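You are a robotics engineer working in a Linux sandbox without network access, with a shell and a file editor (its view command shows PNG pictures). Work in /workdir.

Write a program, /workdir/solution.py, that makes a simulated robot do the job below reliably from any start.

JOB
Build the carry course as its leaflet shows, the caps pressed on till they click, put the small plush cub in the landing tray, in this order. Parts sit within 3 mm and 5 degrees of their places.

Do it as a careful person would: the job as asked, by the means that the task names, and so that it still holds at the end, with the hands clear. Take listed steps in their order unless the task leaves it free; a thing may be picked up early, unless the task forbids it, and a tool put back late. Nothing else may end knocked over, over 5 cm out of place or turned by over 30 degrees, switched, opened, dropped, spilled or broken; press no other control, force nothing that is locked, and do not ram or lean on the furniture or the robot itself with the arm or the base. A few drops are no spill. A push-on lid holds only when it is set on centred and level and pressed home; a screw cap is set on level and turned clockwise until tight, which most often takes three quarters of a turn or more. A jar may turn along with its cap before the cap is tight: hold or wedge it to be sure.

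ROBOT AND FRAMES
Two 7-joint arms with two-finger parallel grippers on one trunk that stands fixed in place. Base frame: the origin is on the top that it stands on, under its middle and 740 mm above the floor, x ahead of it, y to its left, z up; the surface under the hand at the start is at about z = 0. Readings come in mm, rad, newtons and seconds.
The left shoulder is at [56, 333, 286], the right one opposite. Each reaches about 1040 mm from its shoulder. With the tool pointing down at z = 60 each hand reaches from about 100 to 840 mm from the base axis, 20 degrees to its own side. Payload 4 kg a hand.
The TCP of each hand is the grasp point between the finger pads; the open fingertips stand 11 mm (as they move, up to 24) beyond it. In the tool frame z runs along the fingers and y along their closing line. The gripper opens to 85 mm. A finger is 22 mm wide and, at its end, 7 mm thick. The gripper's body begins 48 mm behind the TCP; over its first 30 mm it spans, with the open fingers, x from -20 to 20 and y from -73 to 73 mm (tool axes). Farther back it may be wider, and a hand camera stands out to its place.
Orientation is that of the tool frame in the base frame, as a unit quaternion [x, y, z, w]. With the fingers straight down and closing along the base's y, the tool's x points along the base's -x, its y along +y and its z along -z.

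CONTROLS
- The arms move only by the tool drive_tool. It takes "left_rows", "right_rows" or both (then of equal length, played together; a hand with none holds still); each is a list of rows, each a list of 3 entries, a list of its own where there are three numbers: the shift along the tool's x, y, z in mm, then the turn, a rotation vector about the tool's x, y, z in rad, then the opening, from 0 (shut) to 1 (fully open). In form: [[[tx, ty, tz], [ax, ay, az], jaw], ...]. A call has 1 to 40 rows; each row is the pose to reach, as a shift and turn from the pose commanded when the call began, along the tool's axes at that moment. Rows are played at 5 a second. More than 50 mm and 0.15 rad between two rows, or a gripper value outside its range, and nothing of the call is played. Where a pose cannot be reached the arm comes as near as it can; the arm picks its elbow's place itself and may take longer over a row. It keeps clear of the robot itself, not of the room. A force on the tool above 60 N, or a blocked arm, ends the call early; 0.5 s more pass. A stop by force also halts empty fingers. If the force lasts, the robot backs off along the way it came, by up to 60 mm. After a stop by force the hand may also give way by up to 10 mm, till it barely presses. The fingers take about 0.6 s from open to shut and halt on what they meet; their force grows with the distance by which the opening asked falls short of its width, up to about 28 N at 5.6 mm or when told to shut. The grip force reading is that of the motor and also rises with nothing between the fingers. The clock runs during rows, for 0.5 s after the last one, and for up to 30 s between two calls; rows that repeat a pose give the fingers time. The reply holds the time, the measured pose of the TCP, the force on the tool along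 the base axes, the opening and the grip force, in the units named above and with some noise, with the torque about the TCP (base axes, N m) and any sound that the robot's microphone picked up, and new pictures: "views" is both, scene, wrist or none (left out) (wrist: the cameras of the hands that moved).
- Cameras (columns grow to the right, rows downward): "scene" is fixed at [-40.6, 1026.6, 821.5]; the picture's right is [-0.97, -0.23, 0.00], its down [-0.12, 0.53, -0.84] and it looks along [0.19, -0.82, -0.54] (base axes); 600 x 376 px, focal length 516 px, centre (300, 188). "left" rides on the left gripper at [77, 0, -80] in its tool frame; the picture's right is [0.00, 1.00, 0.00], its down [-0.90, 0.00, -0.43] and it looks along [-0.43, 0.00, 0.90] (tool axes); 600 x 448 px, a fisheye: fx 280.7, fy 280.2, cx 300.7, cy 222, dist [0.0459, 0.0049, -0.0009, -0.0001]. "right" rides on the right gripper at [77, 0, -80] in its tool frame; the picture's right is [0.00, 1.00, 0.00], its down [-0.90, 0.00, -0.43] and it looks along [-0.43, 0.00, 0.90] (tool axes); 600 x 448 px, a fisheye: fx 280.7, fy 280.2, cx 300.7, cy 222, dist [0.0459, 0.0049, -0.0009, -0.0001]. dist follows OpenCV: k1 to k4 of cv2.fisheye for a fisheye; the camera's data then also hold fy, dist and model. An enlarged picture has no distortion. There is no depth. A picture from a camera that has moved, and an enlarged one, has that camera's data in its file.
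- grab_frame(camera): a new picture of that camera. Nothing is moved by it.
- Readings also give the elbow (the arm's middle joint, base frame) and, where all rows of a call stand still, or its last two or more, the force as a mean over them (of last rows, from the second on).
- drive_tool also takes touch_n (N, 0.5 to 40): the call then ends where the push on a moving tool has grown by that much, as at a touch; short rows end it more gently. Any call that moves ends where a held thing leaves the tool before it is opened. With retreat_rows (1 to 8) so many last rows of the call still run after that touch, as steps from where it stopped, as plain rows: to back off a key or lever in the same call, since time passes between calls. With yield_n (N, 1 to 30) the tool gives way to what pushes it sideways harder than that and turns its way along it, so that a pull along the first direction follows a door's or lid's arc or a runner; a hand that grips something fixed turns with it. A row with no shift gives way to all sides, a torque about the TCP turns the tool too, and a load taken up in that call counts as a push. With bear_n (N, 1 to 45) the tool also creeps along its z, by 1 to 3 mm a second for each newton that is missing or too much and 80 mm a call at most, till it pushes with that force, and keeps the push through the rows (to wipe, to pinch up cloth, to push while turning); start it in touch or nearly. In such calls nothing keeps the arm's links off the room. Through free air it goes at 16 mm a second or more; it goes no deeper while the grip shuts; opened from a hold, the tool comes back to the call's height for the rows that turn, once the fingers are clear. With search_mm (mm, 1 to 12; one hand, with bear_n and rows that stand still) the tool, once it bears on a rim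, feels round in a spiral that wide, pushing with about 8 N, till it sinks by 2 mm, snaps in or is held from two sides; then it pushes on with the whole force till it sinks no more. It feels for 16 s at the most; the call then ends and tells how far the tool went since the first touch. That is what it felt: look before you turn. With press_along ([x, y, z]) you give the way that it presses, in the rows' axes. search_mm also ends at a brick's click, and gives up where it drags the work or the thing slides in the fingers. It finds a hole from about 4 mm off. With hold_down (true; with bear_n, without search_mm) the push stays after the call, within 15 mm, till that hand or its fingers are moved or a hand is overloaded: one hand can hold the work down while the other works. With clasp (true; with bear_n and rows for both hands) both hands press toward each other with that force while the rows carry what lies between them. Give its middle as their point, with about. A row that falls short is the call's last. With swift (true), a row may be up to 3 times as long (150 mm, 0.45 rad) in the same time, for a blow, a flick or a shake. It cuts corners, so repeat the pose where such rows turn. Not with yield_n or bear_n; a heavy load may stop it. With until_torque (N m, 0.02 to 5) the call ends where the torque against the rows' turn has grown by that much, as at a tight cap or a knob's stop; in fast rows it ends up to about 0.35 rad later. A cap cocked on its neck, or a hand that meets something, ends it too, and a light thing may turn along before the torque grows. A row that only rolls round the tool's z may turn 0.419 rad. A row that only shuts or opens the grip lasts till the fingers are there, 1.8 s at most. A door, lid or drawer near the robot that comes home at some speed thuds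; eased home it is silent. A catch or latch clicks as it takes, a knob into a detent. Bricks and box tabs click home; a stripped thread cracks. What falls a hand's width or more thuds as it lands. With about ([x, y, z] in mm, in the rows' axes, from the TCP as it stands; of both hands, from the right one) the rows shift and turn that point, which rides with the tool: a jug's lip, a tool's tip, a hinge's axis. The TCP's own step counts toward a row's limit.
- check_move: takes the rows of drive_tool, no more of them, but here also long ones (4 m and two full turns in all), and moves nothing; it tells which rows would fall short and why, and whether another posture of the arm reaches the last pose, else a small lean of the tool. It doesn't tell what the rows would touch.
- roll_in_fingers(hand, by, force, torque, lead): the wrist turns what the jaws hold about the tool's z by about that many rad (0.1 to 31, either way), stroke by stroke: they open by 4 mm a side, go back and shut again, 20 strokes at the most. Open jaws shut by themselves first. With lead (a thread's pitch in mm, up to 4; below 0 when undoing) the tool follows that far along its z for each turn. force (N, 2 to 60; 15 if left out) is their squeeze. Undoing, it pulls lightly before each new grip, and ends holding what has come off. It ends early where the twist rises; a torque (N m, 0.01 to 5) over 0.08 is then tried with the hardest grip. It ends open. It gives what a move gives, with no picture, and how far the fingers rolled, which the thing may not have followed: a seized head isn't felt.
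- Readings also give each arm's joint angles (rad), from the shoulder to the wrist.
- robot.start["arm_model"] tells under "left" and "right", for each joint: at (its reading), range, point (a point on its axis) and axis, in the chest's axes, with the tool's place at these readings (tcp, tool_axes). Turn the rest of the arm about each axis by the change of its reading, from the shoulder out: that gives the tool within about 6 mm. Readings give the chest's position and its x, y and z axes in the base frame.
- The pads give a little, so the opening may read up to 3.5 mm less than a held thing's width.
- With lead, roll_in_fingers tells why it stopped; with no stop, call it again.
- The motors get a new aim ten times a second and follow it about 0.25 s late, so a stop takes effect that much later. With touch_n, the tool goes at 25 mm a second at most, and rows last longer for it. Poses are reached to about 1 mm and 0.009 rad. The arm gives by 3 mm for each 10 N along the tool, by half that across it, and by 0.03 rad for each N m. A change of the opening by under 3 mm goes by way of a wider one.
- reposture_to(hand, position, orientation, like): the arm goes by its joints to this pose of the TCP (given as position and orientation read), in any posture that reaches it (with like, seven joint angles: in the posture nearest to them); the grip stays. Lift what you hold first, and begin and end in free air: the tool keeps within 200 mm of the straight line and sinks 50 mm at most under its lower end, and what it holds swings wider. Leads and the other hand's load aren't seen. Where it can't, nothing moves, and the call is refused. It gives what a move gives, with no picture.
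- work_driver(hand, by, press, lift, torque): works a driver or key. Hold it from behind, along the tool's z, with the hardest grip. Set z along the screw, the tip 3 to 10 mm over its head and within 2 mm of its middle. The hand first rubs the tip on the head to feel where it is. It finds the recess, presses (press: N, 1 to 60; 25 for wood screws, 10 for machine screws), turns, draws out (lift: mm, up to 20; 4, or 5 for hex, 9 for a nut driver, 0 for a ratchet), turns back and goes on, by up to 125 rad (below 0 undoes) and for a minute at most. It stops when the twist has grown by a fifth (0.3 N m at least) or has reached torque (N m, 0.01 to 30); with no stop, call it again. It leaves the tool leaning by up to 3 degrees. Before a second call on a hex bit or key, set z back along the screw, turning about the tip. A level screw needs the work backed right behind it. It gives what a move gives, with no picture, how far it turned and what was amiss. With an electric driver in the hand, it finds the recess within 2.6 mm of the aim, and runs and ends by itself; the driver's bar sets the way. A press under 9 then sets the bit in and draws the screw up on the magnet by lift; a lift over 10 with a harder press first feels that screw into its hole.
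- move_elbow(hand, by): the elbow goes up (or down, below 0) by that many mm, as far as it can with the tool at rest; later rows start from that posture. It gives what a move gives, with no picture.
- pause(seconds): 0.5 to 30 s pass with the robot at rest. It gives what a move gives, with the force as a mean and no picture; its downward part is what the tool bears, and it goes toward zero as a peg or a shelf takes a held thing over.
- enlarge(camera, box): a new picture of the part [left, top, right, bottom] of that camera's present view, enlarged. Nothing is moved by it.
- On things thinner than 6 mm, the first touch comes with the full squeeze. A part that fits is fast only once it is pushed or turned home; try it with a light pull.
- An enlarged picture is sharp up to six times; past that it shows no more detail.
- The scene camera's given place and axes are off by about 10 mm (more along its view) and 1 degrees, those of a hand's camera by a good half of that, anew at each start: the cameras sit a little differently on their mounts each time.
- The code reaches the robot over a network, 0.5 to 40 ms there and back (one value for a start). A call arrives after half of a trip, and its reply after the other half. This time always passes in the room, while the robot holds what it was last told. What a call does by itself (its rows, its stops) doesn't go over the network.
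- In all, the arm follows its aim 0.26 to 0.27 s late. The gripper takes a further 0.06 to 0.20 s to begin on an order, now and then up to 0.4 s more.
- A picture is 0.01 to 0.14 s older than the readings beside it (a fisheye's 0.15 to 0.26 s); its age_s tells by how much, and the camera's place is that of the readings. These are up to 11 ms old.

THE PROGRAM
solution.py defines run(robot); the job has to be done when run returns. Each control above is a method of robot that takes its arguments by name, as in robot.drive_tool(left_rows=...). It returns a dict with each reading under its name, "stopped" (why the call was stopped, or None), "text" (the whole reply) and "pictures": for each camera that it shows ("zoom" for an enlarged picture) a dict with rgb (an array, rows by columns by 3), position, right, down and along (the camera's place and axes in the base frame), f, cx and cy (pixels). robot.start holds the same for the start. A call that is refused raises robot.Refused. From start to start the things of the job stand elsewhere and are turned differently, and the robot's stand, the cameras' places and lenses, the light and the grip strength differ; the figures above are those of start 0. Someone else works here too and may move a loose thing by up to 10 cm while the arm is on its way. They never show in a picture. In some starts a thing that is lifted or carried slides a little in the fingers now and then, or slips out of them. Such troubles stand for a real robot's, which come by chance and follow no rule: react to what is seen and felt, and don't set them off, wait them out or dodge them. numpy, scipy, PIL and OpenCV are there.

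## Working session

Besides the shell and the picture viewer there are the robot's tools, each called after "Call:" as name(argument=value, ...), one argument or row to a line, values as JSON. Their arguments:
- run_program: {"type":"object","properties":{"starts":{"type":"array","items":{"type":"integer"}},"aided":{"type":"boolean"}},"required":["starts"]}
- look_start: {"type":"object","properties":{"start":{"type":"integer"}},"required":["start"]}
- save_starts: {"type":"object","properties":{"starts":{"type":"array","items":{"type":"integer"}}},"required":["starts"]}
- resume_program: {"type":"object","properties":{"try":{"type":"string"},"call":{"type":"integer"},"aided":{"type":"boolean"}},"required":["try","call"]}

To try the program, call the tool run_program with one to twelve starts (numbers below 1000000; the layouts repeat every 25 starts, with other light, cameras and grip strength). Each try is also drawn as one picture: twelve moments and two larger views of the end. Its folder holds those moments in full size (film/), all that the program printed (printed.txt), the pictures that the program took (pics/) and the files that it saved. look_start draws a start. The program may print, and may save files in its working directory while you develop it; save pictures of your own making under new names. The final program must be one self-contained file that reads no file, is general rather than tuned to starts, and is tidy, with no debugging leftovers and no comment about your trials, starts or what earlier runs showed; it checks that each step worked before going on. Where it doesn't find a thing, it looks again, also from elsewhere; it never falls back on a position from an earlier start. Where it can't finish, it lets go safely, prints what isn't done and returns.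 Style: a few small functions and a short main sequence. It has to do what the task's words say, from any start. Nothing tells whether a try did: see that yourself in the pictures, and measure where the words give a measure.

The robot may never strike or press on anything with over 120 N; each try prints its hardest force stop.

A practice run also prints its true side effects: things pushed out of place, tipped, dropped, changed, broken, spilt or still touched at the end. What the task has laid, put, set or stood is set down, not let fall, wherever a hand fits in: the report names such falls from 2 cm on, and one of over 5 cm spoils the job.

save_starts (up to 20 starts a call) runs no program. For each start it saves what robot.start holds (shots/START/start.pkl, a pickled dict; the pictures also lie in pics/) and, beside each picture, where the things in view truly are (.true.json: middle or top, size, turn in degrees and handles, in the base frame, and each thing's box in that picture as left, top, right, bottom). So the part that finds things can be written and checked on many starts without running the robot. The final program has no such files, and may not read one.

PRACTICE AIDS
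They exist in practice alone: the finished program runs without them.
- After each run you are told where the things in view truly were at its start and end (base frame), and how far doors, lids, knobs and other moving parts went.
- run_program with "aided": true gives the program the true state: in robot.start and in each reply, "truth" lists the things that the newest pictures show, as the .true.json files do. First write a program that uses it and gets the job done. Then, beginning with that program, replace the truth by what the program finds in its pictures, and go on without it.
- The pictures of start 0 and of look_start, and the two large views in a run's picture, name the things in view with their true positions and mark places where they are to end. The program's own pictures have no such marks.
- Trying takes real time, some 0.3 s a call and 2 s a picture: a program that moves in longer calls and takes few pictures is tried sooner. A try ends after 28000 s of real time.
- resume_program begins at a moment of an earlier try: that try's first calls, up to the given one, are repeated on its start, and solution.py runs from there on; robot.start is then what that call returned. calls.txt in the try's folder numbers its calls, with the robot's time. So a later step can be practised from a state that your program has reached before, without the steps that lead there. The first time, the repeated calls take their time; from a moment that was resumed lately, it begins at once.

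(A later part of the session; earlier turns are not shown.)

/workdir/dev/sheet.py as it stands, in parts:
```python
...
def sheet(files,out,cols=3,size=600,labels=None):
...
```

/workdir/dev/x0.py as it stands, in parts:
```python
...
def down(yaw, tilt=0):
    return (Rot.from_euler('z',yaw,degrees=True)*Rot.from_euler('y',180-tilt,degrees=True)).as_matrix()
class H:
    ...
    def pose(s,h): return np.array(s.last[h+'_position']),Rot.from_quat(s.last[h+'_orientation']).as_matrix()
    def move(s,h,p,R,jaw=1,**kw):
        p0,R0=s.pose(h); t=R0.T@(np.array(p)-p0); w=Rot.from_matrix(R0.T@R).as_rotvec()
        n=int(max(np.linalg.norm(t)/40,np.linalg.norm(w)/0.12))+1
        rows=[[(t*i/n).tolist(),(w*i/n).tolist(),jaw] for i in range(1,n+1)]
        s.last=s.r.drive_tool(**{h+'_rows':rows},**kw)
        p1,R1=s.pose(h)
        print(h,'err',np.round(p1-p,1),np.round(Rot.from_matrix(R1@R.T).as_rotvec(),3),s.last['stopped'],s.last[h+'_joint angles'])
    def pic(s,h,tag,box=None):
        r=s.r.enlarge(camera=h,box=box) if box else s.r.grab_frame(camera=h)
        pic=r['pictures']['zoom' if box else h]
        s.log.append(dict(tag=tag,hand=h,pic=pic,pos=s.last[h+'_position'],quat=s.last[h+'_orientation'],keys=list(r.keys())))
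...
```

View /workdir/v/a.png

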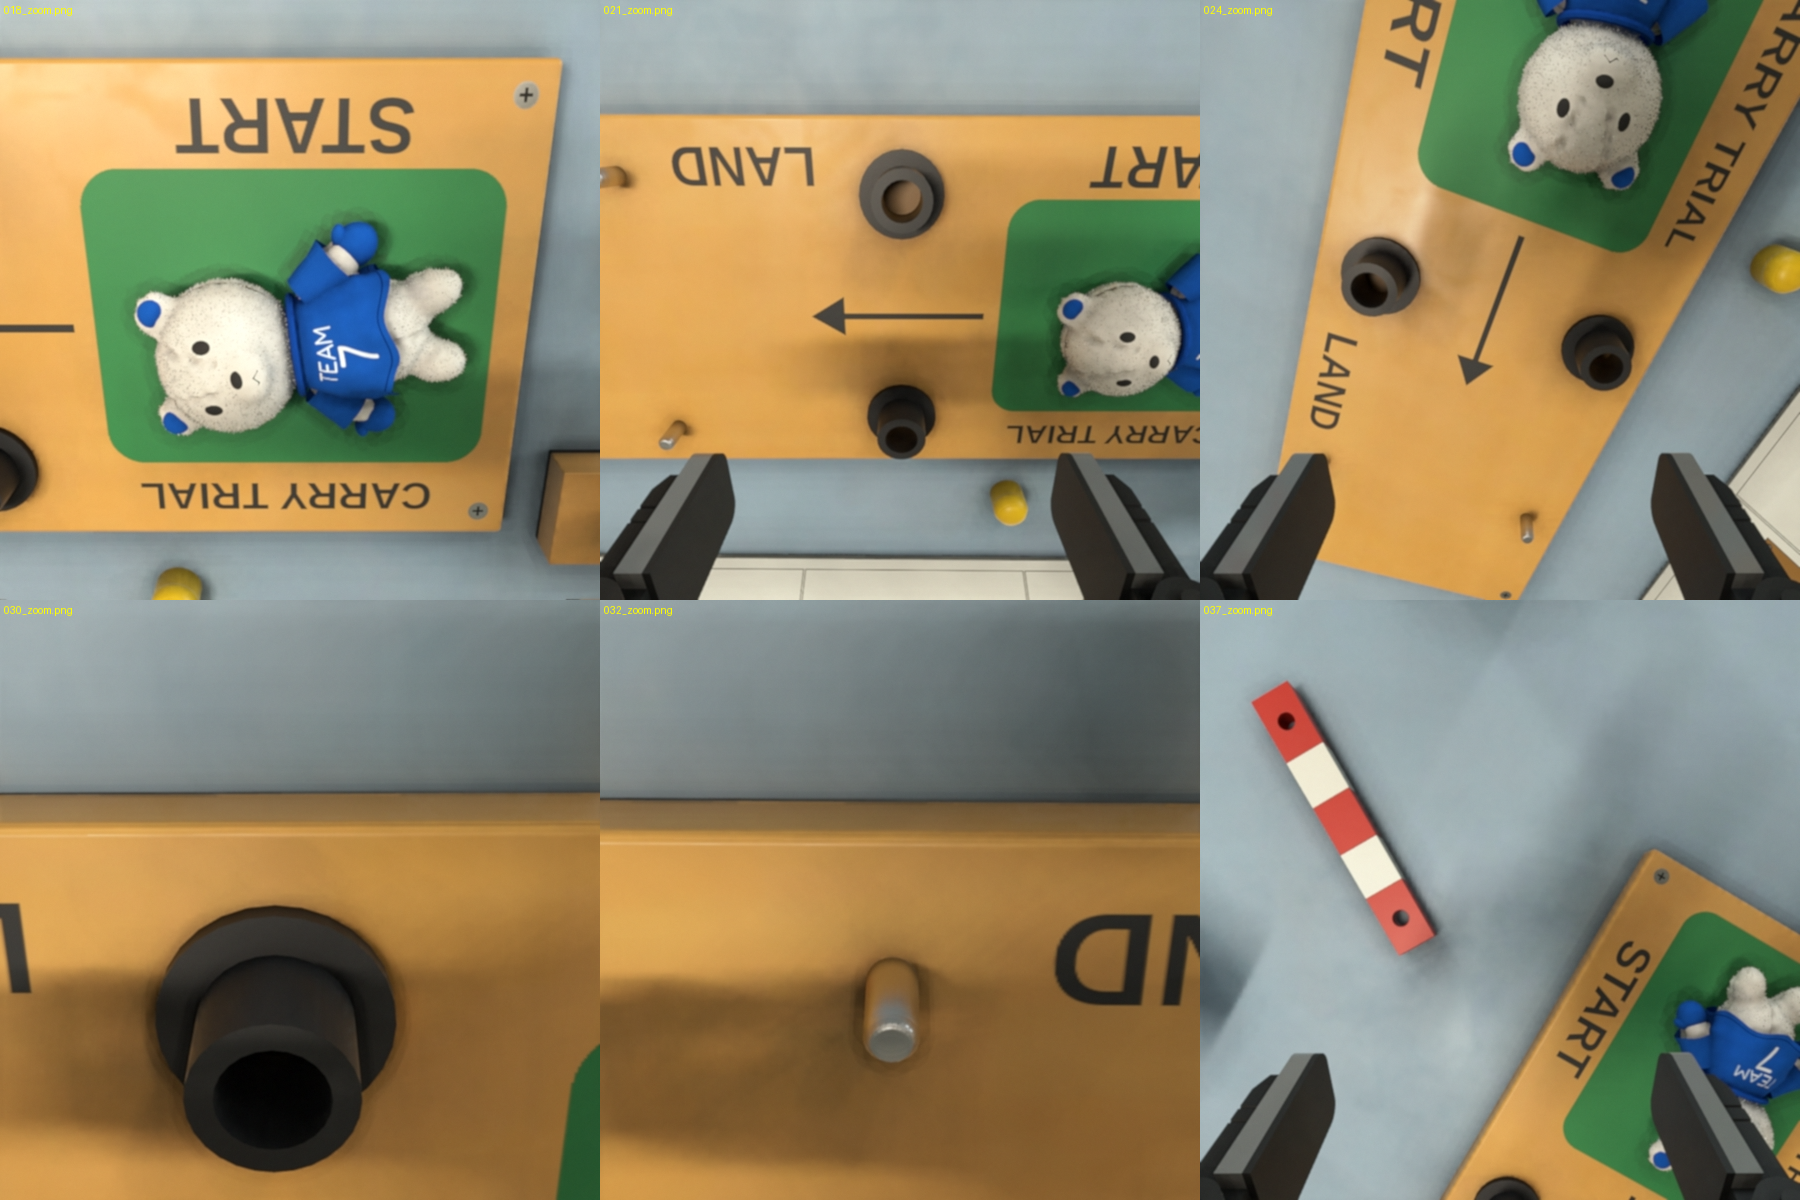

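```bash
cd /workdir; python3 - <<'E'
s=open('dev/x0.py').read()
s=s[:s.index('def run')]
s+='''
def settle(b,h,p,R,n=1):
    for k in range(n):
        b.last=b.r.pause(seconds=0.5); p1,R1=b.pose(h)
        print('   pause',np.round(p1-p,1),np.round(Rot.from_matrix(R1@R.T).as_rotvec(),3),b.last[h+'_force'])
def run(robot):
    b=H(robot)
    b.move('right',[330,-400,300],down(0))
    for h in ('left','right'):
        for p,yaw,tilt,box in [([320,20,250],0,0,[150,40,450,340]),([320,0,150],0,0,[100,0,500,300]),([320,40,150],-80,0,[130,0,470,330]),([320,-40,150],80,0,[130,0,470,330]),([300,0,120],0,25,[100,0,500,300]),([330,0,130],0,-25,[100,0,500,300]),([320,-130,90],0,0,[150,20,450,320])]:
            R=down(yaw,tilt)
            b.move(h,p,R); settle(b,h,p,R,3 if yaw==0 and tilt==0 else 1)
            b.move(h,p,R); settle(b,h,p,R)
            b.pic(h,'board',box); b.pic(h,'board')
        if h=='left':
            b.move(h,[320,0,250],down(0)); b.move(h,[350,450,300],down(0))
    pickle.dump(b.log,open('log.pkl','wb'))
    print(b.last.keys())
    print(robot.check_move(right_rows=[[[0,600,0],[0,0,0],1],[[300,600,50],[0,0,0],1],[[340,440,80],[0,0,0],1]]))
    print(robot.check_move(right_rows=[[[0,0,-50],[0,0,0],1]]))
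'''
open('solution.py','w').write(s)
E
```

```text
(no output)
```

Call:
run_program(
  starts=[0],
)

```text
start 0: the program ran to its end; ended at 101 s after 101 calls; force stops 0; side effects: none; picture: runs/004_start0/film.png
truly, at the start (base frame, mm): hurdle post middle [400.0, 322.0, 69.0], turned -90.0 degrees; hurdle post middle [400.0, 258.0, 69.0], turned -90.0 degrees; striped crossbar middle [83.0, 141.0, 6.0], turned -121.0 degrees; landing tray middle [283.0, -396.0, 17.0], turned -175.0 degrees; post cap middle [297.0, 323.0, 11.0], turned -62.0 degrees; post cap middle [449.0, 68.0, 11.0], turned 142.0 degrees; small plush cub middle [320.0, 122.0, 36.0]; landing tray top [283.0, -396.0, 4.0], turned -175.0 degrees; course leaflet middle [601.0, -17.0, 133.0], turned -91.0 degrees; black lab book middle [630.0, 340.0, 7.0], turned -87.0 degrees
truly, at the end (base frame, mm): hurdle post middle [400.0, 322.0, 69.0], turned -90.0 degrees; hurdle post middle [400.0, 258.0, 69.0], turned -90.0 degrees; striped crossbar middle [83.0, 141.0, 6.0], turned -121.0 degrees; landing tray middle [283.0, -396.0, 17.0], turned -175.0 degrees; post cap middle [297.0, 323.0, 11.0], turned -62.0 degrees; post cap middle [449.0, 68.0, 11.0], turned 142.0 degrees; small plush cub middle [320.0, 122.0, 36.0]; landing tray top [283.0, -396.0, 4.0], turned -175.0 degrees; course leaflet middle [601.0, -17.0, 133.0], turned -91.0 degrees; black lab book middle [630.0, 340.0, 7.0], turned -87.0 degrees
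002  0.003] None [0.14, 0.627, -1.031, 1.916, 0.651, 0.977, 3.063]
   pause [ 0.1 -0.4 -1.8] [0.002 0.001 0.   ] [-0.1, 0.8, 0.5]
right err [ 0.7  0.2 -0.3] [0.002 0.001 0.   ] None [0.131, 0.642, -1.061, 1.908, 0.67, 0.998, 3.042]
   pause [ 0.6  0.2 -0.4] [0.002 0.001 0.   ] [-0.4, -0.4, -0.1]
right err [-0.4  0.9  1.5] [ 0.003 -0.001 -0.003] None [0.929, 0.483, -0.428, 2.122, 1.028, 0.738, 0.993]
   pause [-0.3  0.8  1.6] [ 0.004 -0.001  0.001] [0.5, 0.8, -0.5]
right err [-0.3  0.9 -0.6] [-0.004 -0.003 -0.001] None [0.935, 0.49, -0.424, 2.121, 1.033, 0.744, 0.99]
   pause [-0.3  0.8 -0.5] [-0.004 -0.005 -0.001] [0.0, 0.0, -0.3]
right err [ 0.7 -1.8  0.5] [0.005 0.003 0.003] None [0.19, 0.915, -0.918, 1.515, 0.339, 1.269, 2.033]
   pause [ 0.5 -1.9  0.8] [0.003 0.001 0.003] [0.5, -0.1, 0.1]
right err [ 0.2  0.4 -0.6] [-0.005 -0.001 -0.005] None [0.202, 0.915, -0.911, 1.51, 0.339, 1.271, 2.019]
   pause [ 0.2  0.3 -0.6] [-0.006  0.001 -0.007] [-0.3, 0.4, 0.4]
right err [ 1.2 -0.3  0.9] [0.002 0.006 0.004] None [0.059, 0.56, -0.799, 2.173, 0.653, 0.667, 1.829]
   pause [1.2 0.4 0.9] [-0.     0.008  0.004] [-0.6, 0.3, 0.4]
   pause [1.2 0.4 0.9] [-0.     0.008  0.004] [0.4, -0.1, -0.9]
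   pause [1.2 0.4 0.9] [-0.     0.008  0.004] [0.4, -0.4, -0.6]
right err [-0.7  0.4 -0.9] [ 0.004 -0.006  0.004] None [0.077, 0.553, -0.785, 2.187, 0.668, 0.648, 1.803]
   pause [-0.6  0.5 -0.8] [ 0.004 -0.006  0.002] [-0.1, 0.2, 0.4]
dict_keys(['stopped', 'text', 'time', 'left_position', 'left_orientation', 'left_force', 'left_mean force', 'left_ft_torque', 'left_finger_gap', 'left_grasp_force', 'left_joint angles', 'left_elbow', 'right_position', 'right_orientation', 'right_force', 'right_mean force', 'right_ft_torque', 'right_finger_gap', 'right_grasp_force', 'right_joint angles', 'right_elbow', 'chest position', 'chest axes', 'pictures'])
{'stopped': None, 'text': 'right hand would fall short: row 1, 2, 3 (row 1: joint 4 at its end (1 is at the shoulder); short by 119.0 mm and 0.0 rad; no clear posture reaches the last pose from here; it does with the tool turned by [0.0, -0.262, 0.0] rad about the base axes)', 'right hand would fall short': 'row 1, 2, 3 (row 1: joint 4 at its end (1 is at the shoulder); short by 119.0 mm and 0.0 rad; no clear posture reaches the last pose from here; it does with the tool turned by [0.0, -0.262, 0.0] rad about the base axes)', 'pictures': {}}
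{'stopped': None, 'text': 'every row is in reach', 'every row is in reach': '', 'pictures': {}}
```

```bash
cd /workdir; cut -c1-100 runs/004_start0/printed.txt | head -42
```

```text
right err [-1.4 -2.1  0.8] [0.006 0.    0.   ] None [1.175, -0.276, 1.182, 1.957, 0.26, 1.302, 3.065
left err [-1.1  0.3 -0.4] [ 0.004 -0.002  0.   ] None [0.106, 0.543, -1.178, 1.688, 0.525, 1.276, 1.
   pause [-0.6  0.4  0.6] [ 0.    -0.002  0.   ] [0.5, 1.0, 0.7]
   pause [-0.6  0.4  0.6] [ 0.    -0.002  0.   ] [-0.8, 0.5, 0.6]
   pause [-0.6  0.4  0.6] [ 0.    -0.002  0.   ] [-0.1, 0.4, -0.4]
left err [ 0.3  0.4 -0.9] [ 0.    -0.002  0.   ] None [0.101, 0.545, -1.18, 1.689, 0.525, 1.269, 1.7
   pause [ 0.3  0.3 -0.8] [ 0.    -0.002  0.   ] [0.1, 1.1, -0.3]
left err [-1.3 -0.5  0.3] [0.002 0.    0.   ] None [0.251, 0.688, -1.026, 1.812, 0.679, 1.045, 1.597
   pause [-1.2 -0.4  0.2] [0.    0.008 0.   ] [-0.4, -0.1, 0.3]
   pause [-1.2 -0.5  0.3] [0.    0.008 0.   ] [0.1, 0.4, -0.1]
   pause [-1.2 -0.5  0.3] [0.    0.008 0.   ] [-0.7, -0.3, 0.5]
left err [ 0.9 -0.   0.3] [0.002 0.    0.   ] None [0.25, 0.689, -1.026, 1.808, 0.681, 1.047, 1.602]
   pause [ 0.8 -0.   0.2] [0.002 0.    0.   ] [-0.5, 0.3, -0.6]
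left err [-0.4 -0.9  0.8] [-0.004 -0.005 -0.   ] None [0.028, 0.869, -1.396, 1.911, 0.932, 1.22, 2.7
   pause [-0.5 -1.   0.7] [-0.003 -0.003 -0.   ] [0.2, -0.1, 0.1]
left err [ 0.3  0.5 -0.7] [-0.003 -0.003 -0.   ] None [0.026, 0.871, -1.393, 1.913, 0.934, 1.218, 2.
   pause [ 0.2  0.4 -0.6] [-0.003 -0.003 -0.   ] [0.3, -0.9, 0.5]
left err [-0.1 -0.2 -0.6] [0.006 0.002 0.003] None [0.543, 0.606, -0.635, 1.703, 0.421, 0.979, 0.407
   pause [-0.1  0.  -0.5] [0.006 0.002 0.   ] [0.1, -0.1, -0.1]
left err [-0.3  0.2 -0.6] [-0.004  0.002  0.   ] None [0.536, 0.6, -0.639, 1.714, 0.421, 0.965, 0.41
   pause [-0.2  0.  -0.5] [-0.004  0.002  0.   ] [-0.9, -0.7, -0.2]
left err [0.4 0.1 0.4] [ 0.001 -0.003 -0.004] None [0.754, 0.548, -0.675, 2.119, 1.138, 0.86, 0.901]
   pause [ 0.4 -0.1  0.3] [ 0.002 -0.001 -0.002] [0.1, 0.5, 0.0]
left err [ 0.4 -0.1  0.3] [ 0.002 -0.001 -0.002] None [0.754, 0.548, -0.677, 2.117, 1.136, 0.86, 0.9
   pause [ 0.4 -0.1  0.4] [ 0.002 -0.001 -0.002] [-0.5, 1.1, -0.2]
left err [0.1 2.  1. ] [-0.003  0.001  0.003] None [0.134, 0.986, -1.07, 1.517, 0.461, 1.307, 1.916]
   pause [0.  2.2 1.1] [-0.003  0.001  0.003] [0.2, 0.1, -0.2]
left err [ 0.6 -0.1 -0.9] [-0.003  0.001  0.003] None [0.141, 0.99, -1.066, 1.513, 0.463, 1.307, 1.9
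   pause [ 0.4 -0.  -1.2] [-0.003  0.001  0.003] [0.2, 0.1, 0.4]
left err [ 0.8 -1.2 -0.9] [ 0.012  0.004 -0.002] None [0.613, 0.925, -0.838, 1.47, 0.735, 1.091, 1.5
   pause [ 0.4 -1.2 -0.8] [ 0.     0.    -0.002] [0.3, -0.5, -0.6]
   pause [ 0.4 -1.2 -0.9] [ 0.     0.002 -0.002] [-0.8, 0.0, -0.4]
   pause [ 0.4 -1.2 -0.9] [ 0.     0.002 -0.002] [0.2, -0.7, 0.6]
left err [0.2 0.  0. ] [ 0.     0.002 -0.002] None [0.604, 0.916, -0.841, 1.487, 0.737, 1.075, 1.532
   pause [ 0.2 -0.1  0. ] [ 0.     0.002 -0.002] [-0.1, -0.6, -0.1]
left err [-1.  -2.   1.3] [ 0.002 -0.006 -0.002] None [0.206, 0.541, -1.094, 1.635, 0.506, 1.276, 1.
left err [0.1 4.4 0.2] [0.004 0.    0.002] None [-1.522, 0.621, -1.782, 1.819, 0.611, 1.491, 2.775]
right err [ 1.8  3.3 -2. ] [ 0.     0.    -0.002] None [1.445, 0.419, 0.747, 1.625, -0.3, 1.216, 2.5
   pause [ 1.7  3.3 -2.1] [0. 0. 0.] [0.6, -0.1, -0.3]
   pause [ 1.7  3.3 -2.1] [0. 0. 0.] [0.9, 0.6, -0.1]
   pause [ 1.7  3.3 -2.1] [0. 0. 0.] [-0.3, -0.8, -0.6]
right err [-0.9 -0.5  0.9] [0.002 0.    0.   ] None [1.452, 0.405, 0.749, 1.634, -0.29, 1.216, 2.499
```

```bash
cd /workdir; cat > dev/ba.py <<'E'
import pickle,numpy as np,cv2
from scipy.spatial.transform import Rotation as Rot
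from scipy.optimize import least_squares
from scipy.sparse import lil_matrix
L=[e for e in pickle.load(open('runs/004_start0/log.pkl','rb'))]
def pose(pic,c):
    R=np.array([pic['right'],pic['down'],pic['along']]).T
    R=Rot.from_matrix(R).as_matrix()
    return np.array(pic['position'])+R@c[:3], R@Rot.from_rotvec(c[3:6]).as_matrix()
def proj(pic,c,P):
    p,R=pose(pic,c); q=(P-p)@R
    x=q[...,:2]/q[...,2:]
    k=1+(c[6] if len(c)>6 else 0)
    if 'dist' in pic:
        r=np.linalg.norm(x,axis=-1,keepdims=True)+1e-12; t=np.arctan(r); d=pic['dist']
        x=x/r*t*(1+d[0]*t**2+d[1]*t**4+d[2]*t**6+d[3]*t**8)
        return x*k*[pic['f'],pic['fy']]+[pic['cx'],pic['cy']]
    return x*k*pic['f']+[pic['cx'],pic['cy']]
def ortho(pic,c,z,x0,x1,y0,y1,s):
    X,Y=np.meshgrid(np.arange(x0,x1,s),np.arange(y0,y1,s),indexing='ij')
    uv=proj(pic,c,np.stack([X,Y,np.full_like(X,z)],-1)).astype(np.float32)
    return cv2.remap(pic['rgb'],uv[...,0],uv[...,1],cv2.INTER_CUBIC)
if __name__=='__main__':
  out={}
  for hand in ('left','right'):
    V=[e['pic'] for e in L if e['hand']==hand and 'dist' not in e['pic']]
    c=np.zeros(7); z=12.; s=0.4; x0,y0=225,-230
    for it in range(4):
        O=[cv2.cvtColor(ortho(p,c,z,x0,415,y0,230,s),cv2.COLOR_RGB2GRAY) for p in V]
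        ref=0
        pts=cv2.goodFeaturesToTrack(O[ref],400,0.03,10).reshape(-1,2)
        W=np.c_[x0+pts[:,1]*s,y0+pts[:,0]*s]
        ok=(W[:,0]>238)&(W[:,0]<402)&(abs(W[:,1])<200)&~((abs(W[:,1])<28)&(abs(W[:,0]-320)>20))&~((W[:,1]>58)&(W[:,1]<182)&(abs(W[:,0]-322)<52))&~((W[:,1]<-112))
        pts=pts[ok]; W=W[ok]; obs=[]
        h=18; m=30 if it==0 else 8
        for j,(u,v) in enumerate(pts.astype(int)):
            T=O[ref][v-h:v+h+1,u-h:u+h+1]
            for i in range(len(V)):
                if v-h-m<0 or u-h-m<0: continue
                S=O[i][v-h-m:v+h+m+1,u-h-m:u+h+m+1]
                if S.shape!=(2*(h+m)+1,)*2 or (S==0).mean()>0.001: continue
                M=cv2.matchTemplate(S,T,cv2.TM_CCOEFF_NORMED); a,b=np.unravel_index(M.argmax(),M.shape)
                if M[a,b]<0.93 or min(a,b)==0 or max(a,b)==2*m: continue
                da=(M[a-1,b]-M[a+1,b])/(2*(M[a-1,b]-2*M[a,b]+M[a+1,b])); db=(M[a,b-1]-M[a,b+1])/(2*(M[a,b-1]-2*M[a,b]+M[a,b+1]))
                obs.append((i,j,*proj(V[i],c,np.array([x0+(v+a+da-m)*s,y0+(u+b+db-m)*s,z]))))
        obs=np.array(obs); I=obs[:,0].astype(int); J=obs[:,1].astype(int)
        def res(p):
            P=np.c_[p[8:].reshape(-1,2),np.full(len(W),p[7])]; r=np.zeros((len(obs),2))
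            for i in range(len(V)): r[I==i]=proj(V[i],p[:7],P[J[I==i]])-obs[I==i,2:]
            return r.ravel()
        r=least_squares(res,np.r_[c,z,W.ravel()],loss='soft_l1',f_scale=0.3,x_scale='jac',max_nfev=40)
        c=r.x[:7]; z=r.x[7]; e=res(r.x).reshape(-1,2)
        print(hand,len(W),np.bincount(I),np.round(c,4),round(z,2),[round(np.median(np.linalg.norm(e[I==i],axis=1)),2) for i in range(len(V)) if (I==i).any()])
    out[hand]=(c,z)
  pickle.dump(out,open('dev/cal0.pkl','wb'))
E
python3 dev/ba.py
```

```text
left 87 [71 70 62 50 35 60 20] [ 2.1942e+00 -2.4702e+00 -4.1637e+00  4.9000e-03  1.5000e-03 -4.0000e-04
 -2.5000e-03] 16.18 [np.float64(0.22), np.float64(0.14), np.float64(0.16), np.float64(0.27), np.float64(0.18), np.float64(0.05), np.float64(0.2)]
left 93 [93 90 85 65 50 67 21] [ 2.2800e+00 -2.4234e+00 -4.1776e+00  5.0000e-03  1.1000e-03 -3.0000e-04
 -2.4000e-03] 16.14 [np.float64(0.22), np.float64(0.13), np.float64(0.12), np.float64(0.21), np.float64(0.16), np.float64(0.06), np.float64(0.25)]
left 97 [97 94 89 68 49 68 21] [ 2.2235e+00 -2.4485e+00 -4.2280e+00  4.9000e-03  1.3000e-03 -5.0000e-04
 -2.3000e-03] 16.16 [np.float64(0.22), np.float64(0.14), np.float64(0.12), np.float64(0.22), np.float64(0.19), np.float64(0.06), np.float64(0.24)]
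left 96 [96 93 87 66 51 68 21] [ 2.2403e+00 -2.4478e+00 -4.1858e+00  4.9000e-03  1.3000e-03 -5.0000e-04
 -2.3000e-03] 16.14 [np.float64(0.21), np.float64(0.13), np.float64(0.1), np.float64(0.22), np.float64(0.17), np.float64(0.06), np.float64(0.27)]
right 104 [81 67 71 54 30 46 10] [-1.7231e+00  2.6058e+00  2.6625e+00  6.0000e-04 -1.8000e-03  3.1000e-03
 -2.0000e-03] 15.91 [np.float64(0.13), np.float64(0.26), np.float64(0.1), np.float64(0.15), np.float64(0.14), np.float64(0.18), np.float64(0.23)]
right 95 [95 81 77 72 51 58 18] [-1.7787e+00  2.6161e+00  2.6720e+00  5.0000e-04 -1.6000e-03  3.3000e-03
 -2.1000e-03] 15.95 [np.float64(0.16), np.float64(0.23), np.float64(0.09), np.float64(0.14), np.float64(0.11), np.float64(0.21), np.float64(0.24)]
right 99 [98 84 80 73 51 58 18] [-1.7703e+00  2.6139e+00  2.6665e+00  5.0000e-04 -1.7000e-03  3.4000e-03
 -2.1000e-03] 15.96 [np.float64(0.16), np.float64(0.23), np.float64(0.09), np.float64(0.13), np.float64(0.12), np.float64(0.21), np.float64(0.14)]
right 99 [98 84 80 73 51 58 18] [-1.7672e+00  2.6073e+00  2.6735e+00  5.0000e-04 -1.7000e-03  3.5000e-03
 -2.1000e-03] 15.95 [np.float64(0.16), np.float64(0.23), np.float64(0.09), np.float64(0.13), np.float64(0.12), np.float64(0.21), np.float64(0.16)]
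```

```bash
cd /workdir; cat > dev/m1.py <<'E'
import sys; sys.path.insert(0,'dev')
from ba import *
cal=pickle.load(open('dev/cal0.pkl','rb'))
def grid(im,x0,y0,s,step=20):
    im=im.copy()
    for x in range(int(np.ceil(x0/step)*step),int(x0+im.shape[0]*s),step):
        r=int(round((x-x0)/s)); im[r,::4]=(0,255,255); cv2.putText(im,str(x),(2,r),0,0.4,(255,255,255))
    for y in range(int(np.ceil(y0/step)*step),int(y0+im.shape[1]*s),step):
        r=int(round((y-y0)/s)); im[::4,r]=(0,255,255); cv2.putText(im,str(y),(r,12),0,0.4,(255,255,255))
    return im
if __name__=='__main__':
    V=[e['pic'] for e in L if e['hand']=='right']
    c=cal['right'][0]
    a=ortho(V[1],c,16,220,440,-240,380,0.35)
    b=ortho(V[2],c,16,220,440,-240,380,0.35)
    d=ortho(V[12],c,16,220,440,-240,380,0.35)
    a[d.sum(2)>0]=d[d.sum(2)>0]; 
    a[:,600:1150]=b[:,600:1150]
    cv2.imwrite('v/a.png',grid(a,220,-240,0.35)[...,::-1])
E
python3 dev/m1.py
```

```text
(no output)
```

View /workdir/v/a.png

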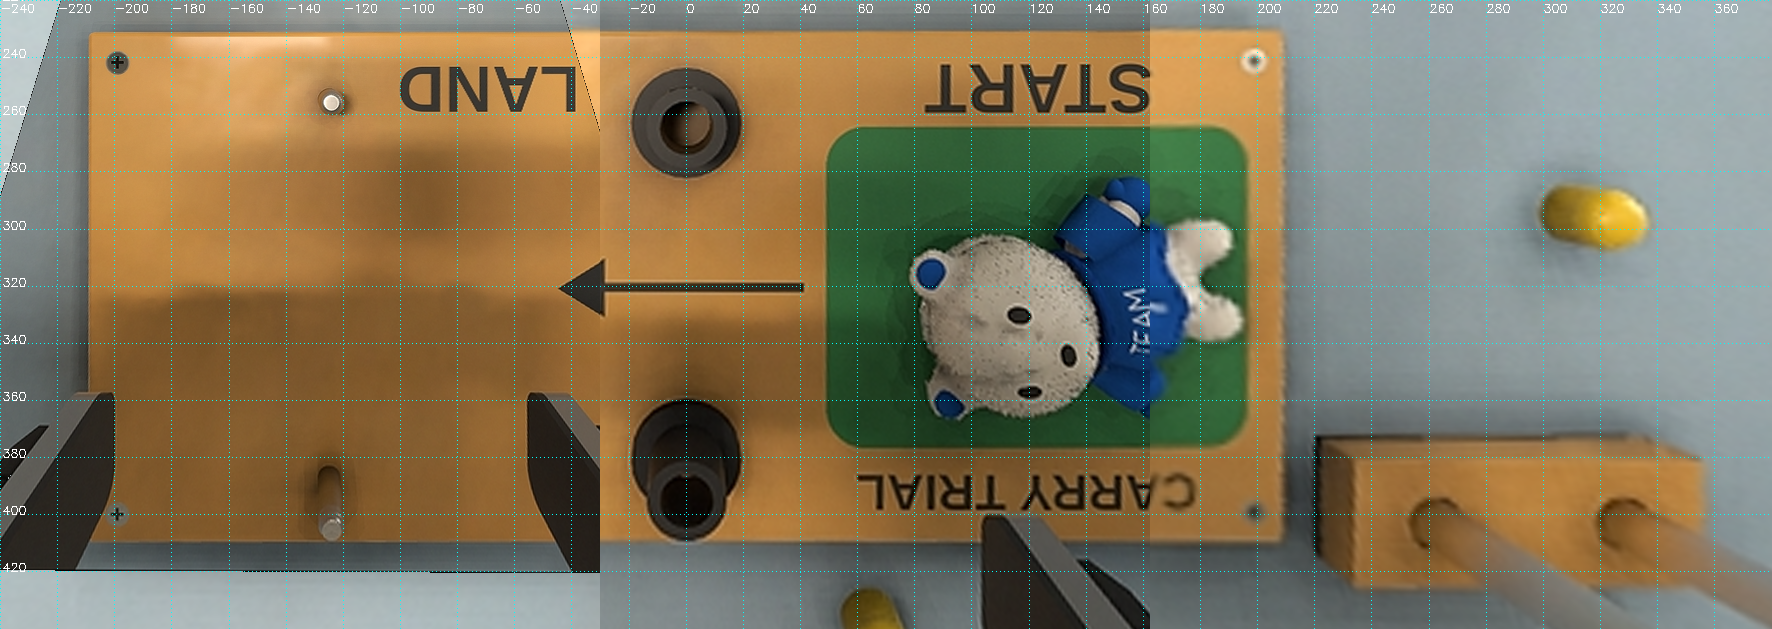

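```bash
cd /workdir; cat > dev/core.py <<'E'
import cv2
import numpy as np
from scipy.ndimage import gaussian_filter1d, map_coordinates
from scipy.optimize import least_squares
from scipy.spatial.transform import Rotation, Slerp
from numpy.linalg import inv, norm

def frame(p=(0, 0, 0), turn=(0, 0, 0)):
    T = np.eye(4)
    T[:3, :3] = Rotation.from_rotvec(turn).as_matrix()
    T[:3, 3] = p
    return T

def apply(T, points):
    return np.asarray(points, float) @ T[:3, :3].T + T[:3, 3]

class View:
    def __init__(self, picture, lens):
        self.data, self.lens = picture, lens
        axes = np.array([picture[k] for k in ("right", "down", "along")]).T
        self.given = frame(picture["position"], Rotation.from_matrix(axes).as_rotvec())
        self.rgb = cv2.GaussianBlur(picture["rgb"].astype(np.float32), (0, 0), 0.8)
    def camera(self):
        return self.given @ frame(self.lens[:3], self.lens[3:6])
    def project(self, points):
        d, q = self.data, apply(inv(self.camera()), points)
        r = np.hypot(q[..., 0], q[..., 1]) + 1e-9
        if "dist" in d:
            a = np.arctan2(r, q[..., 2])
            scale = a * np.polyval(np.r_[d["dist"][::-1], 1], a * a) / r
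        else:
            scale = 1 / np.maximum(q[..., 2], 1e-3)
        focal = np.array([d["f"], d.get("fy", d["f"])]) * (1 + self.lens[6])
        return q[..., :2] * scale[..., None] * focal + [d["cx"], d["cy"]]
    def colours(self, uv):
        uv=uv.astype(np.float32)
        return cv2.remap(self.rgb, uv[...,0], uv[...,1], cv2.INTER_LINEAR, borderValue=(np.nan,)*3)
E
cat > dev/m2.py <<'E'
import sys,pickle; sys.path.insert(0,'dev')
from core import *
cal=pickle.load(open('dev/cal0.pkl','rb'))
L3=pickle.load(open('runs/003_start0/log.pkl','rb'))
L4=pickle.load(open('runs/004_start0/log.pkl','rb'))
def V(L,i): return View(L[i]['pic'],cal[L[i]['hand']][0].copy())
def circle(c,r,n=40,a0=0,a1=2*np.pi):
    a=np.linspace(a0,a1,n,endpoint=False); N=np.c_[np.cos(a),np.sin(a),0*a]
    return np.array(c)+r*N,N
def line(a,b,n=20):
    a,b=np.array(a,float),np.array(b,float); t=(b-a)/norm(b-a)
    return a+np.linspace(0,1,n)[:,None]*(b-a),np.tile([t[1],-t[0],0],(n,1))
def cat(*L): return np.vstack([l[0] for l in L]),np.vstack([l[1] for l in L])
def gfit(model,p0,views,ws=(2,1,0.6,0.6),draw=None,minc=3):
    p=np.array(p0,float)
    for w in ws:
        obs=[]
        for v in views:
            P,N=model(p,v); uv=v.project(P); T=np.cross(N,[0,0,1]) if True else 0
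            T=np.where(norm(T,axis=1,keepdims=True)>0.1,T,[1,0,0])
            if hasattr(model,'tan'): T=model.tan(p,v)
            t=v.project(P+T*0.1)-uv; n=np.c_[t[:,1],-t[:,0]]/norm(t,axis=1,keepdims=True)
            sc=norm(t,axis=1)*10
            s=np.linspace(-1,1,25)[None]*np.maximum(w*sc,2)[:,None]
            a=v.colours(uv[:,None]+(s[...,None]+0.7)*n[:,None]); b=v.colours(uv[:,None]+(s[...,None]-0.7)*n[:,None])
            g=np.nan_to_num(norm(a-b,axis=2)); k=g.argmax(1); ok=(k>0)&(k<24)&(g.max(1)>minc)
            k=np.clip(k,1,23); i=np.arange(len(P)); d=(g[i,k-1]-g[i,k+1])/(2*(g[i,k-1]-2*g[i,k]+g[i,k+1])-1e-9)
            off=s[i,k]+d*(s[:,1]-s[:,0])
            obs.append((ok,uv+off[:,None]*n,n/sc[:,None]))
        def res(p): return np.concatenate([((v.project(model(p,v)[0])-e)*n).sum(1)[ok] for v,(ok,e,n) in zip(views,obs)]+[(p-p0)*0.01])
        p=least_squares(res,p,loss='cauchy',f_scale=w/4,x_scale='jac').x
    r=res(p); print(np.round(p,2),len(r),'med',round(np.median(abs(r)),3))
    if draw:
        ims=[]
        for v in views:
            uv=v.project(model(p,v)[0]); im=v.data['rgb'].copy()
            for u in uv: cv2.circle(im,tuple(np.round(u).astype(int).clip(-9999,9999)),0,(0,255,0),-1)
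            ims.append(im)
        from sheet import sheet; sheet(ims,'v/a.png',3,600)
    return p
def rrect(x0,x1,y0,y1,r,z,n=15):
    q=np.pi/2
    return cat(line([x0+r,y0,z],[x1-r,y0,z],n),line([x1,y0+r,z],[x1,y1-r,z],n),line([x1-r,y1,z],[x0+r,y1,z],n),line([x0,y1-r,z],[x0,y0+r,z],n),
      circle([x1-r,y1-r,z],r,5,0,q),circle([x0+r,y1-r,z],r,5,q,2*q),circle([x0+r,y0+r,z],r,5,2*q,3*q),circle([x1-r,y0+r,z],r,5,3*q,4*q))
if __name__=='__main__':
  np.set_printoptions(suppress=True,linewidth=200)
  for hand in ('left','right'):
    Z=[V(L4,i) for i,e in enumerate(L4) if e['hand']==hand and 'dist' not in e['pic']]
    print(hand,'mat'); gfit(lambda p,v:rrect(*p),[264,376,49,196,13,16],Z)
    print('board'); gfit(lambda p,v:rrect(*p[:4],0.5,p[4],30),[230.5,409.5,-209,209,16],Z)
    print('arrow'); gfit(lambda p,v:cat(line([p[0]-p[1],-25,16],[p[0]-p[1],38,16]),line([p[0]+p[1],-25,16],[p[0]+p[1],38,16]),line([p[0]-p[2],p[3],16],[p[0],p[4],16]),line([p[0]+p[2],p[3],16],[p[0],p[4],16]),line([p[0]-1,p[5],16],[p[0]+1,p[5],16],4),line([p[0]-9,p[3],16],[p[0]+9,p[3],16])),[320.5,1.6,10,-29,-45,41],Z,ws=(1.2,.6,.6))
    for x in (263,377):
        print('flange,top,bore',x)
        gfit(lambda p,v:circle(p[:3],p[3]),[x,0,18,19],Z)
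        gfit(lambda p,v:cat(circle(p[:3],p[3]),circle(p[:3],p[4])),[x,0,42,13,9],Z,ws=(3,2,1,.6),minc=1.5)
    for x in (254.5,385.5):
        print('pin'); gfit(lambda p,v:circle(p[:3],p[3]),[x,-125,36,3.5],Z,ws=(2,1,1,.6))
E
python3 dev/m2.py; python3 -c "
import pickle
print(pickle.load(open('runs/004_start0/log.pkl','rb'))[0]['keys'],pickle.load(open('runs/004_start0/log.pkl','rb'))[1]['keys'])"
```

```text
left mat
[263.75 375.83  49.34 196.8   13.66  16.06] 422 med 0.092
board
[ 230.24  409.62 -209.52  209.88   15.  ] 665 med 0.152
arrow
[319.9    1.4    9.94 -28.6  -44.56  41.14] 699 med 0.11
flange,top,bore 263
[262.12   0.03  16.83  19.07] 219 med 0.191
[262.02   0.17  39.69  12.42   8.1 ] 442 med 0.119
flange,top,bore 377
[378.12   0.17  16.23  18.94] 225 med 0.205
[377.94   0.16  39.78  12.26   7.94] 461 med 0.135
pin
[ 254.07 -124.82   34.2     2.39] 277 med 0.227
pin
[ 386.15 -124.78   33.25    3.5 ] 216 med 0.208
right mat
[264.36 376.94  49.08 197.02  13.86  15.9 ] 421 med 0.089
board
[ 230.92  410.45 -209.71  210.03   14.77] 623 med 0.134
arrow
[320.69   1.54  10.32 -28.46 -44.98  41.23] 695 med 0.096
flange,top,bore 263
[262.82   0.06  16.76  19.21] 217 med 0.129
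[262.71   0.09  39.73  12.44   8.25] 459 med 0.096
flange,top,bore 377
[379.11   0.08  16.15  19.29] 231 med 0.257
[378.83   0.08  39.67  12.45   8.22] 468 med 0.106
pin
[ 254.68 -125.01   33.08    2.39] 276 med 0.131
pin
[ 386.82 -124.98   33.46    3.26] 246 med 0.256
['stopped', 'text', '1.59 times; it has an f, cx and cy of its own', 'pictures'] ['stopped', 'text', 'taken', 'pictures']
```

```bash
cd /workdir; cat > dev/m3.py <<'E'
import sys; sys.path.insert(0,'dev')
from m2 import *
np.set_printoptions(suppress=True,linewidth=200)
def at(x,y,yaw,m):
    T=frame((x,y,0),(0,0,np.radians(yaw))); return apply(T,m[0]),m[1]@T[:3,:3].T
Z=[V(L3,i) for i in (1,2,3)]
print('rim out/in'); p=gfit(lambda p,v:at(*p[:3],cat(rrect(-p[3],p[3],-p[4],p[4],p[5],p[6]),rrect(-p[3]+p[7],p[3]-p[7],-p[4]+p[7],p[4]-p[7],p[5]-p[7],p[6]))),[283,-396,-175,75,54,10,34,3.5],Z,ws=(1.5,1,.6,.6))
print('lug'); gfit(lambda q,v:at(*p[:3],cat(circle([0,-q[0],q[1]],q[2]),line([-q[3]+1,-q[4],q[1]],[q[3]-1,-q[4],q[1]]),line([-q[3],-q[4]+1,q[1]],[-q[3],-60,q[1]]),line([q[3],-q[4]+1,q[1]],[q[3],-60,q[1]]))),[66,4,4,12,78.5],Z,draw=0)
Z=[V(L3,i) for i in (4,5)]
for y in (258,322):
    print('post'); gfit(lambda p,v:cat(circle([p[0],p[1],p[2]],p[3]),circle([p[0],p[1],p[4]],p[5])),[400,y,134,3.5,110,8],Z,ws=(2,1,1,.6),draw=1)
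import shutil; shutil.copy('v/a.png','v/b.png')
print('holder'); gfit(lambda p,v:rrect(*p[:4],0.5,p[4],30),[378,422,225,355,22],Z,ws=(3,2,1,.6))
Z=[V(L3,len(L3)-1)]
print('bar'); gfit(lambda p,v:at(*p[:3],cat(rrect(-p[3],p[3],-p[4],p[4],.2,12),circle([0,p[5],12],p[6]),circle([0,-p[5],12],p[6]),*[line([-9,s*p[k],12],[9,s*p[k],12],8) for s in (1,-1) for k in (7,8)])),[83,141,-121,11,75,58,4.3,15,45],Z,ws=(3,2,1,.6))
E
python3 dev/m3.py
```

```text
rim out/in
[ 283.49 -395.98 -175.4    75.22   54.     10.28   33.35    2.32] 299 med 0.212
lug
[66.6   4.59  4.73 12.86 79.02] 201 med 0.121
post
[401.18 258.41 133.41   2.76 107.69   7.95] 144 med 0.112
post
[400.81 322.08 133.75   2.82 109.12   7.51] 141 med 0.131
holder
[377.91 424.48 225.36 354.92  16.85] 169 med 0.17
bar
[  83.36  142.69 -120.83   10.99   74.75   58.      4.32   13.93   45.  ] 185 med 0.066
```

View /workdir/v/b.png

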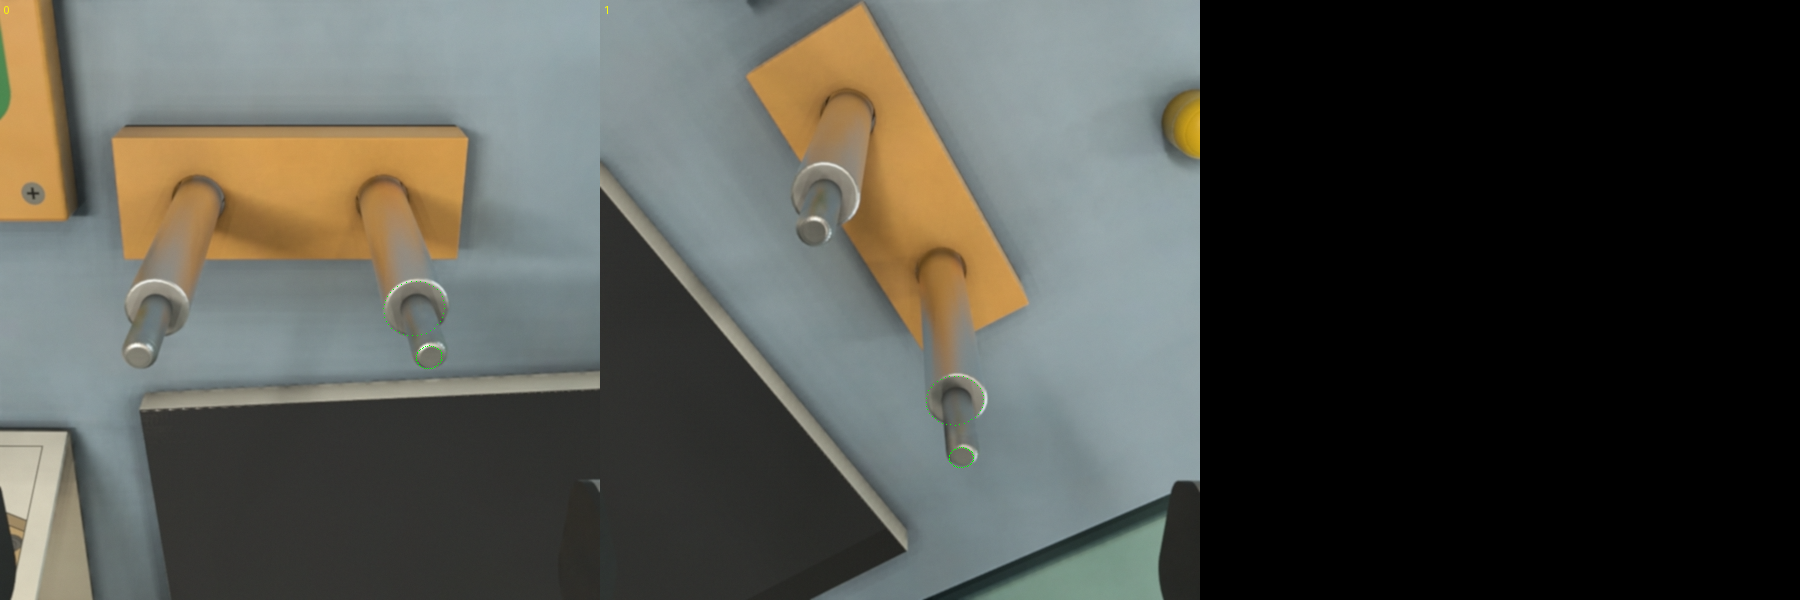

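```bash
cd /workdir; cat > dev/x1.py <<'E'
import pickle
LOG=[]
def down(p, yaw, tilt=0):
    T=frame(p); T[:3,:3]=(Rotation.from_euler('z',yaw,degrees=True)*Rotation.from_euler('y',180-tilt,degrees=True)).as_matrix(); return T
def step(A,B):
    D=inv(A)@B; return D[:3,3],Rotation.from_matrix(D[:3,:3]).as_rotvec()
class Arm:
    def __init__(s,robot,h): s.r=robot; s.h=h; s.jaw=1; s.take(robot.start); s.aim=s.pose
    def take(s,r):
        s.last=r; s.pose=frame(r[s.h+'_position'],Rotation.from_quat(r[s.h+'_orientation']).as_rotvec()); s.gap=r[s.h+'_finger_gap']
    def move(s,T,jaw=None,speed=40,hold=0,say=False,**kw):
        if jaw is not None: s.jaw=jaw
        t,w=step(s.aim,T); n=int(max(norm(t)/speed,norm(w)/0.12))+1
        rows=[[(t*min(i,n)/n).tolist(),(w*min(i,n)/n).tolist(),s.jaw] for i in range(1,n+1+hold)]
        s.take(s.r.drive_tool(**{s.h+'_rows':rows},**kw))
        s.aim=T
        if s.last['stopped'] or 'bear_n' in kw or norm(s.pose[:3,3]-T[:3,3])>6: s.aim=s.pose; say=True
        if say: s.say()
    def say(s,tag=''):
        r=s.last; h=s.h
        print(tag,h,r['time'],r[h+'_position'],'F',r[h+'_force'],'T',r[h+'_ft_torque'],'gap',s.gap,r[h+'_grasp_force'],r['stopped'],{k:v for k,v in r.items() if not k.startswith(('left_','right_','chest','time','text','stopped','pictures')) and 'joints allow' not in k})
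    def exact(s,T,n=4):
        s.move(T,hold=2); out=[]
        for k in range(n):
            t,w=step(s.pose,T); out.append((round(norm(t),1),round(norm(w),3)))
            if norm(t)<0.3 and norm(w)<0.004: break
            s.move(s.aim@frame(t*0.8,w*0.8),hold=2)
        t,w=step(s.pose,T); print('   exact',*[f'{a}/{b}' for a,b in out],t.round(1),w.round(3))
    def pic(s,tag,box=None):
        r=s.r.enlarge(camera=s.h,box=box) if box else s.r.grab_frame(camera=s.h)
        LOG.append(dict(tag=tag,hand=s.h,pic=r['pictures']['zoom' if box else s.h],pose=s.pose))
        pickle.dump(LOG,open('log.pkl','wb'))
def up(T,z): return frame((0,0,z))@T
E
cat > dev/x2.py <<'E'
def run(robot):
    L,R=Arm(robot,'left'),Arm(robot,'right')
    R.move(down([330,-400,300],0))
    for (y,x) in ((258,378),(322,262)):
        G=down([400,y,100],0)
        L.move(up(G,120),jaw=0.5); L.exact(up(G,55)); L.pic('post over',[200,130,400,330]); L.exact(G); L.pic('post at',[200,130,400,330])
        L.move(L.aim,jaw=0,say=True)
        L.move(up(L.aim,40),speed=15,say=True)
        L.move(up(G,140)); 
        P=down([x,0,112],0)
        L.move(up(P,130)); L.exact(up(P,32)); L.pic('post held',[200,110,400,310])
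        L.move(up(L.aim,-35),touch_n=5,say=True)
        if L.pose[2,3]>125:
            L.move(L.aim,hold=3,bear_n=10,search_mm=4)
        L.move(L.aim,jaw=0.5,say=True)
        L.move(up(P,120))
    L.move(down([340,0,200],0),hold=3); L.pic('posts',[150,20,450,320])
    L.move(down([350,450,300],0))
    G=down([83,141,25],-31)
    R.move(down([250,0,300],-31),jaw=0.6)
    print(robot.check_move(right_rows=[[*[v.tolist() for v in step(R.aim,T)],0.6] for T in (up(G,200),G)])['text'])
    R.move(up(G,200)); R.exact(up(G,60)); R.pic('bar over',[150,30,450,330]); R.exact(G)
    R.move(R.aim,jaw=0,say=True); R.move(up(G,50),speed=15,say=True); R.move(up(G,200))
    P=down([320,0,120+25],0)
    R.move(up(P,80)); R.exact(up(P,34)); R.pic('bar held',[150,30,450,330]); R.pic('bar held')
    R.move(up(R.aim,-37),touch_n=5,say=True)
    if R.pose[2,3]>150: R.move(R.aim,hold=3,bear_n=10,search_mm=4)
    R.pic('bar on',[150,30,450,330])
    R.move(R.aim,jaw=0.5,say=True); R.move(up(P,100),hold=2); R.pic('bar on',[150,30,450,330])
    R.move(down([330,-400,300],0))
    for c,x in (([297,323],262),([449,68],378)):
        G=down([*c,29],0,0) if c[0]>400 else down([*c,29],0,-8)
        L.move(up(G,200),jaw=0.5); L.exact(up(G,50)); L.pic('cap over',[220,170,380,330]); L.exact(G)
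        L.move(L.aim,jaw=0,say=True); L.move(up(G,50),speed=15,say=True); L.move(up(G,200))
        P=up(G,132); P[:2,3]=x,0
        L.move(up(P,70)); L.exact(up(P,22)); L.pic('cap held',[220,190,380,350])
        L.move(up(L.aim,-25),touch_n=5,say=True)
        L.move(L.aim,hold=3,bear_n=25,search_mm=3)
        L.pic('cap on',[220,190,380,350])
        L.move(L.aim,jaw=0.5,say=True); L.move(up(P,70))
    L.move(down([350,450,300],0))
    a=np.radians(5)
    G=down([283+73.5*np.cos(a),-396+73.5*np.sin(a),36],-85)
    R.move(up(G,150),jaw=0.4); R.exact(G); R.move(R.aim,jaw=0,say=True); R.move(up(G,50),speed=15,say=True,hold=2); R.pic('tray held')
    P=down([320,-125-73.5,52],-180)
    R.move(up(G,100)); R.move(down([330,-300,130],-150)); R.move(up(P,60)); R.exact(up(P,26)); R.pic('tray held'); R.pic('tray held',[50,0,550,448])
    R.move(up(R.aim,-29),touch_n=5,say=True)
    if R.pose[2,3]>56: R.move(R.aim,hold=3,bear_n=10,search_mm=4)
    R.move(R.aim,jaw=0.3,say=True); R.move(up(P,200),hold=2); R.pic('tray on')
    R.move(down([330,-400,300],-90))
    G=down([322,118,45],-90)
    L.move(up(G,220),jaw=1); L.move(up(G,80),hold=2); L.pic('cub'); L.move(G,speed=20,say=True); L.move(G,jaw=0,say=True); L.move(up(G,60),speed=15,say=True); L.pic('cub')
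    P=down([320,-130,50],-90)
    L.move(up(G,220)); L.move(up(P,220)); L.move(up(P,50)); L.move(up(P,-5),touch_n=3,say=True); L.move(L.aim,jaw=0.8,say=True); L.move(up(P,200),hold=2); L.pic('end')
E
cat dev/core.py dev/x1.py dev/x2.py > solution.py
```

```text
(no output)
```

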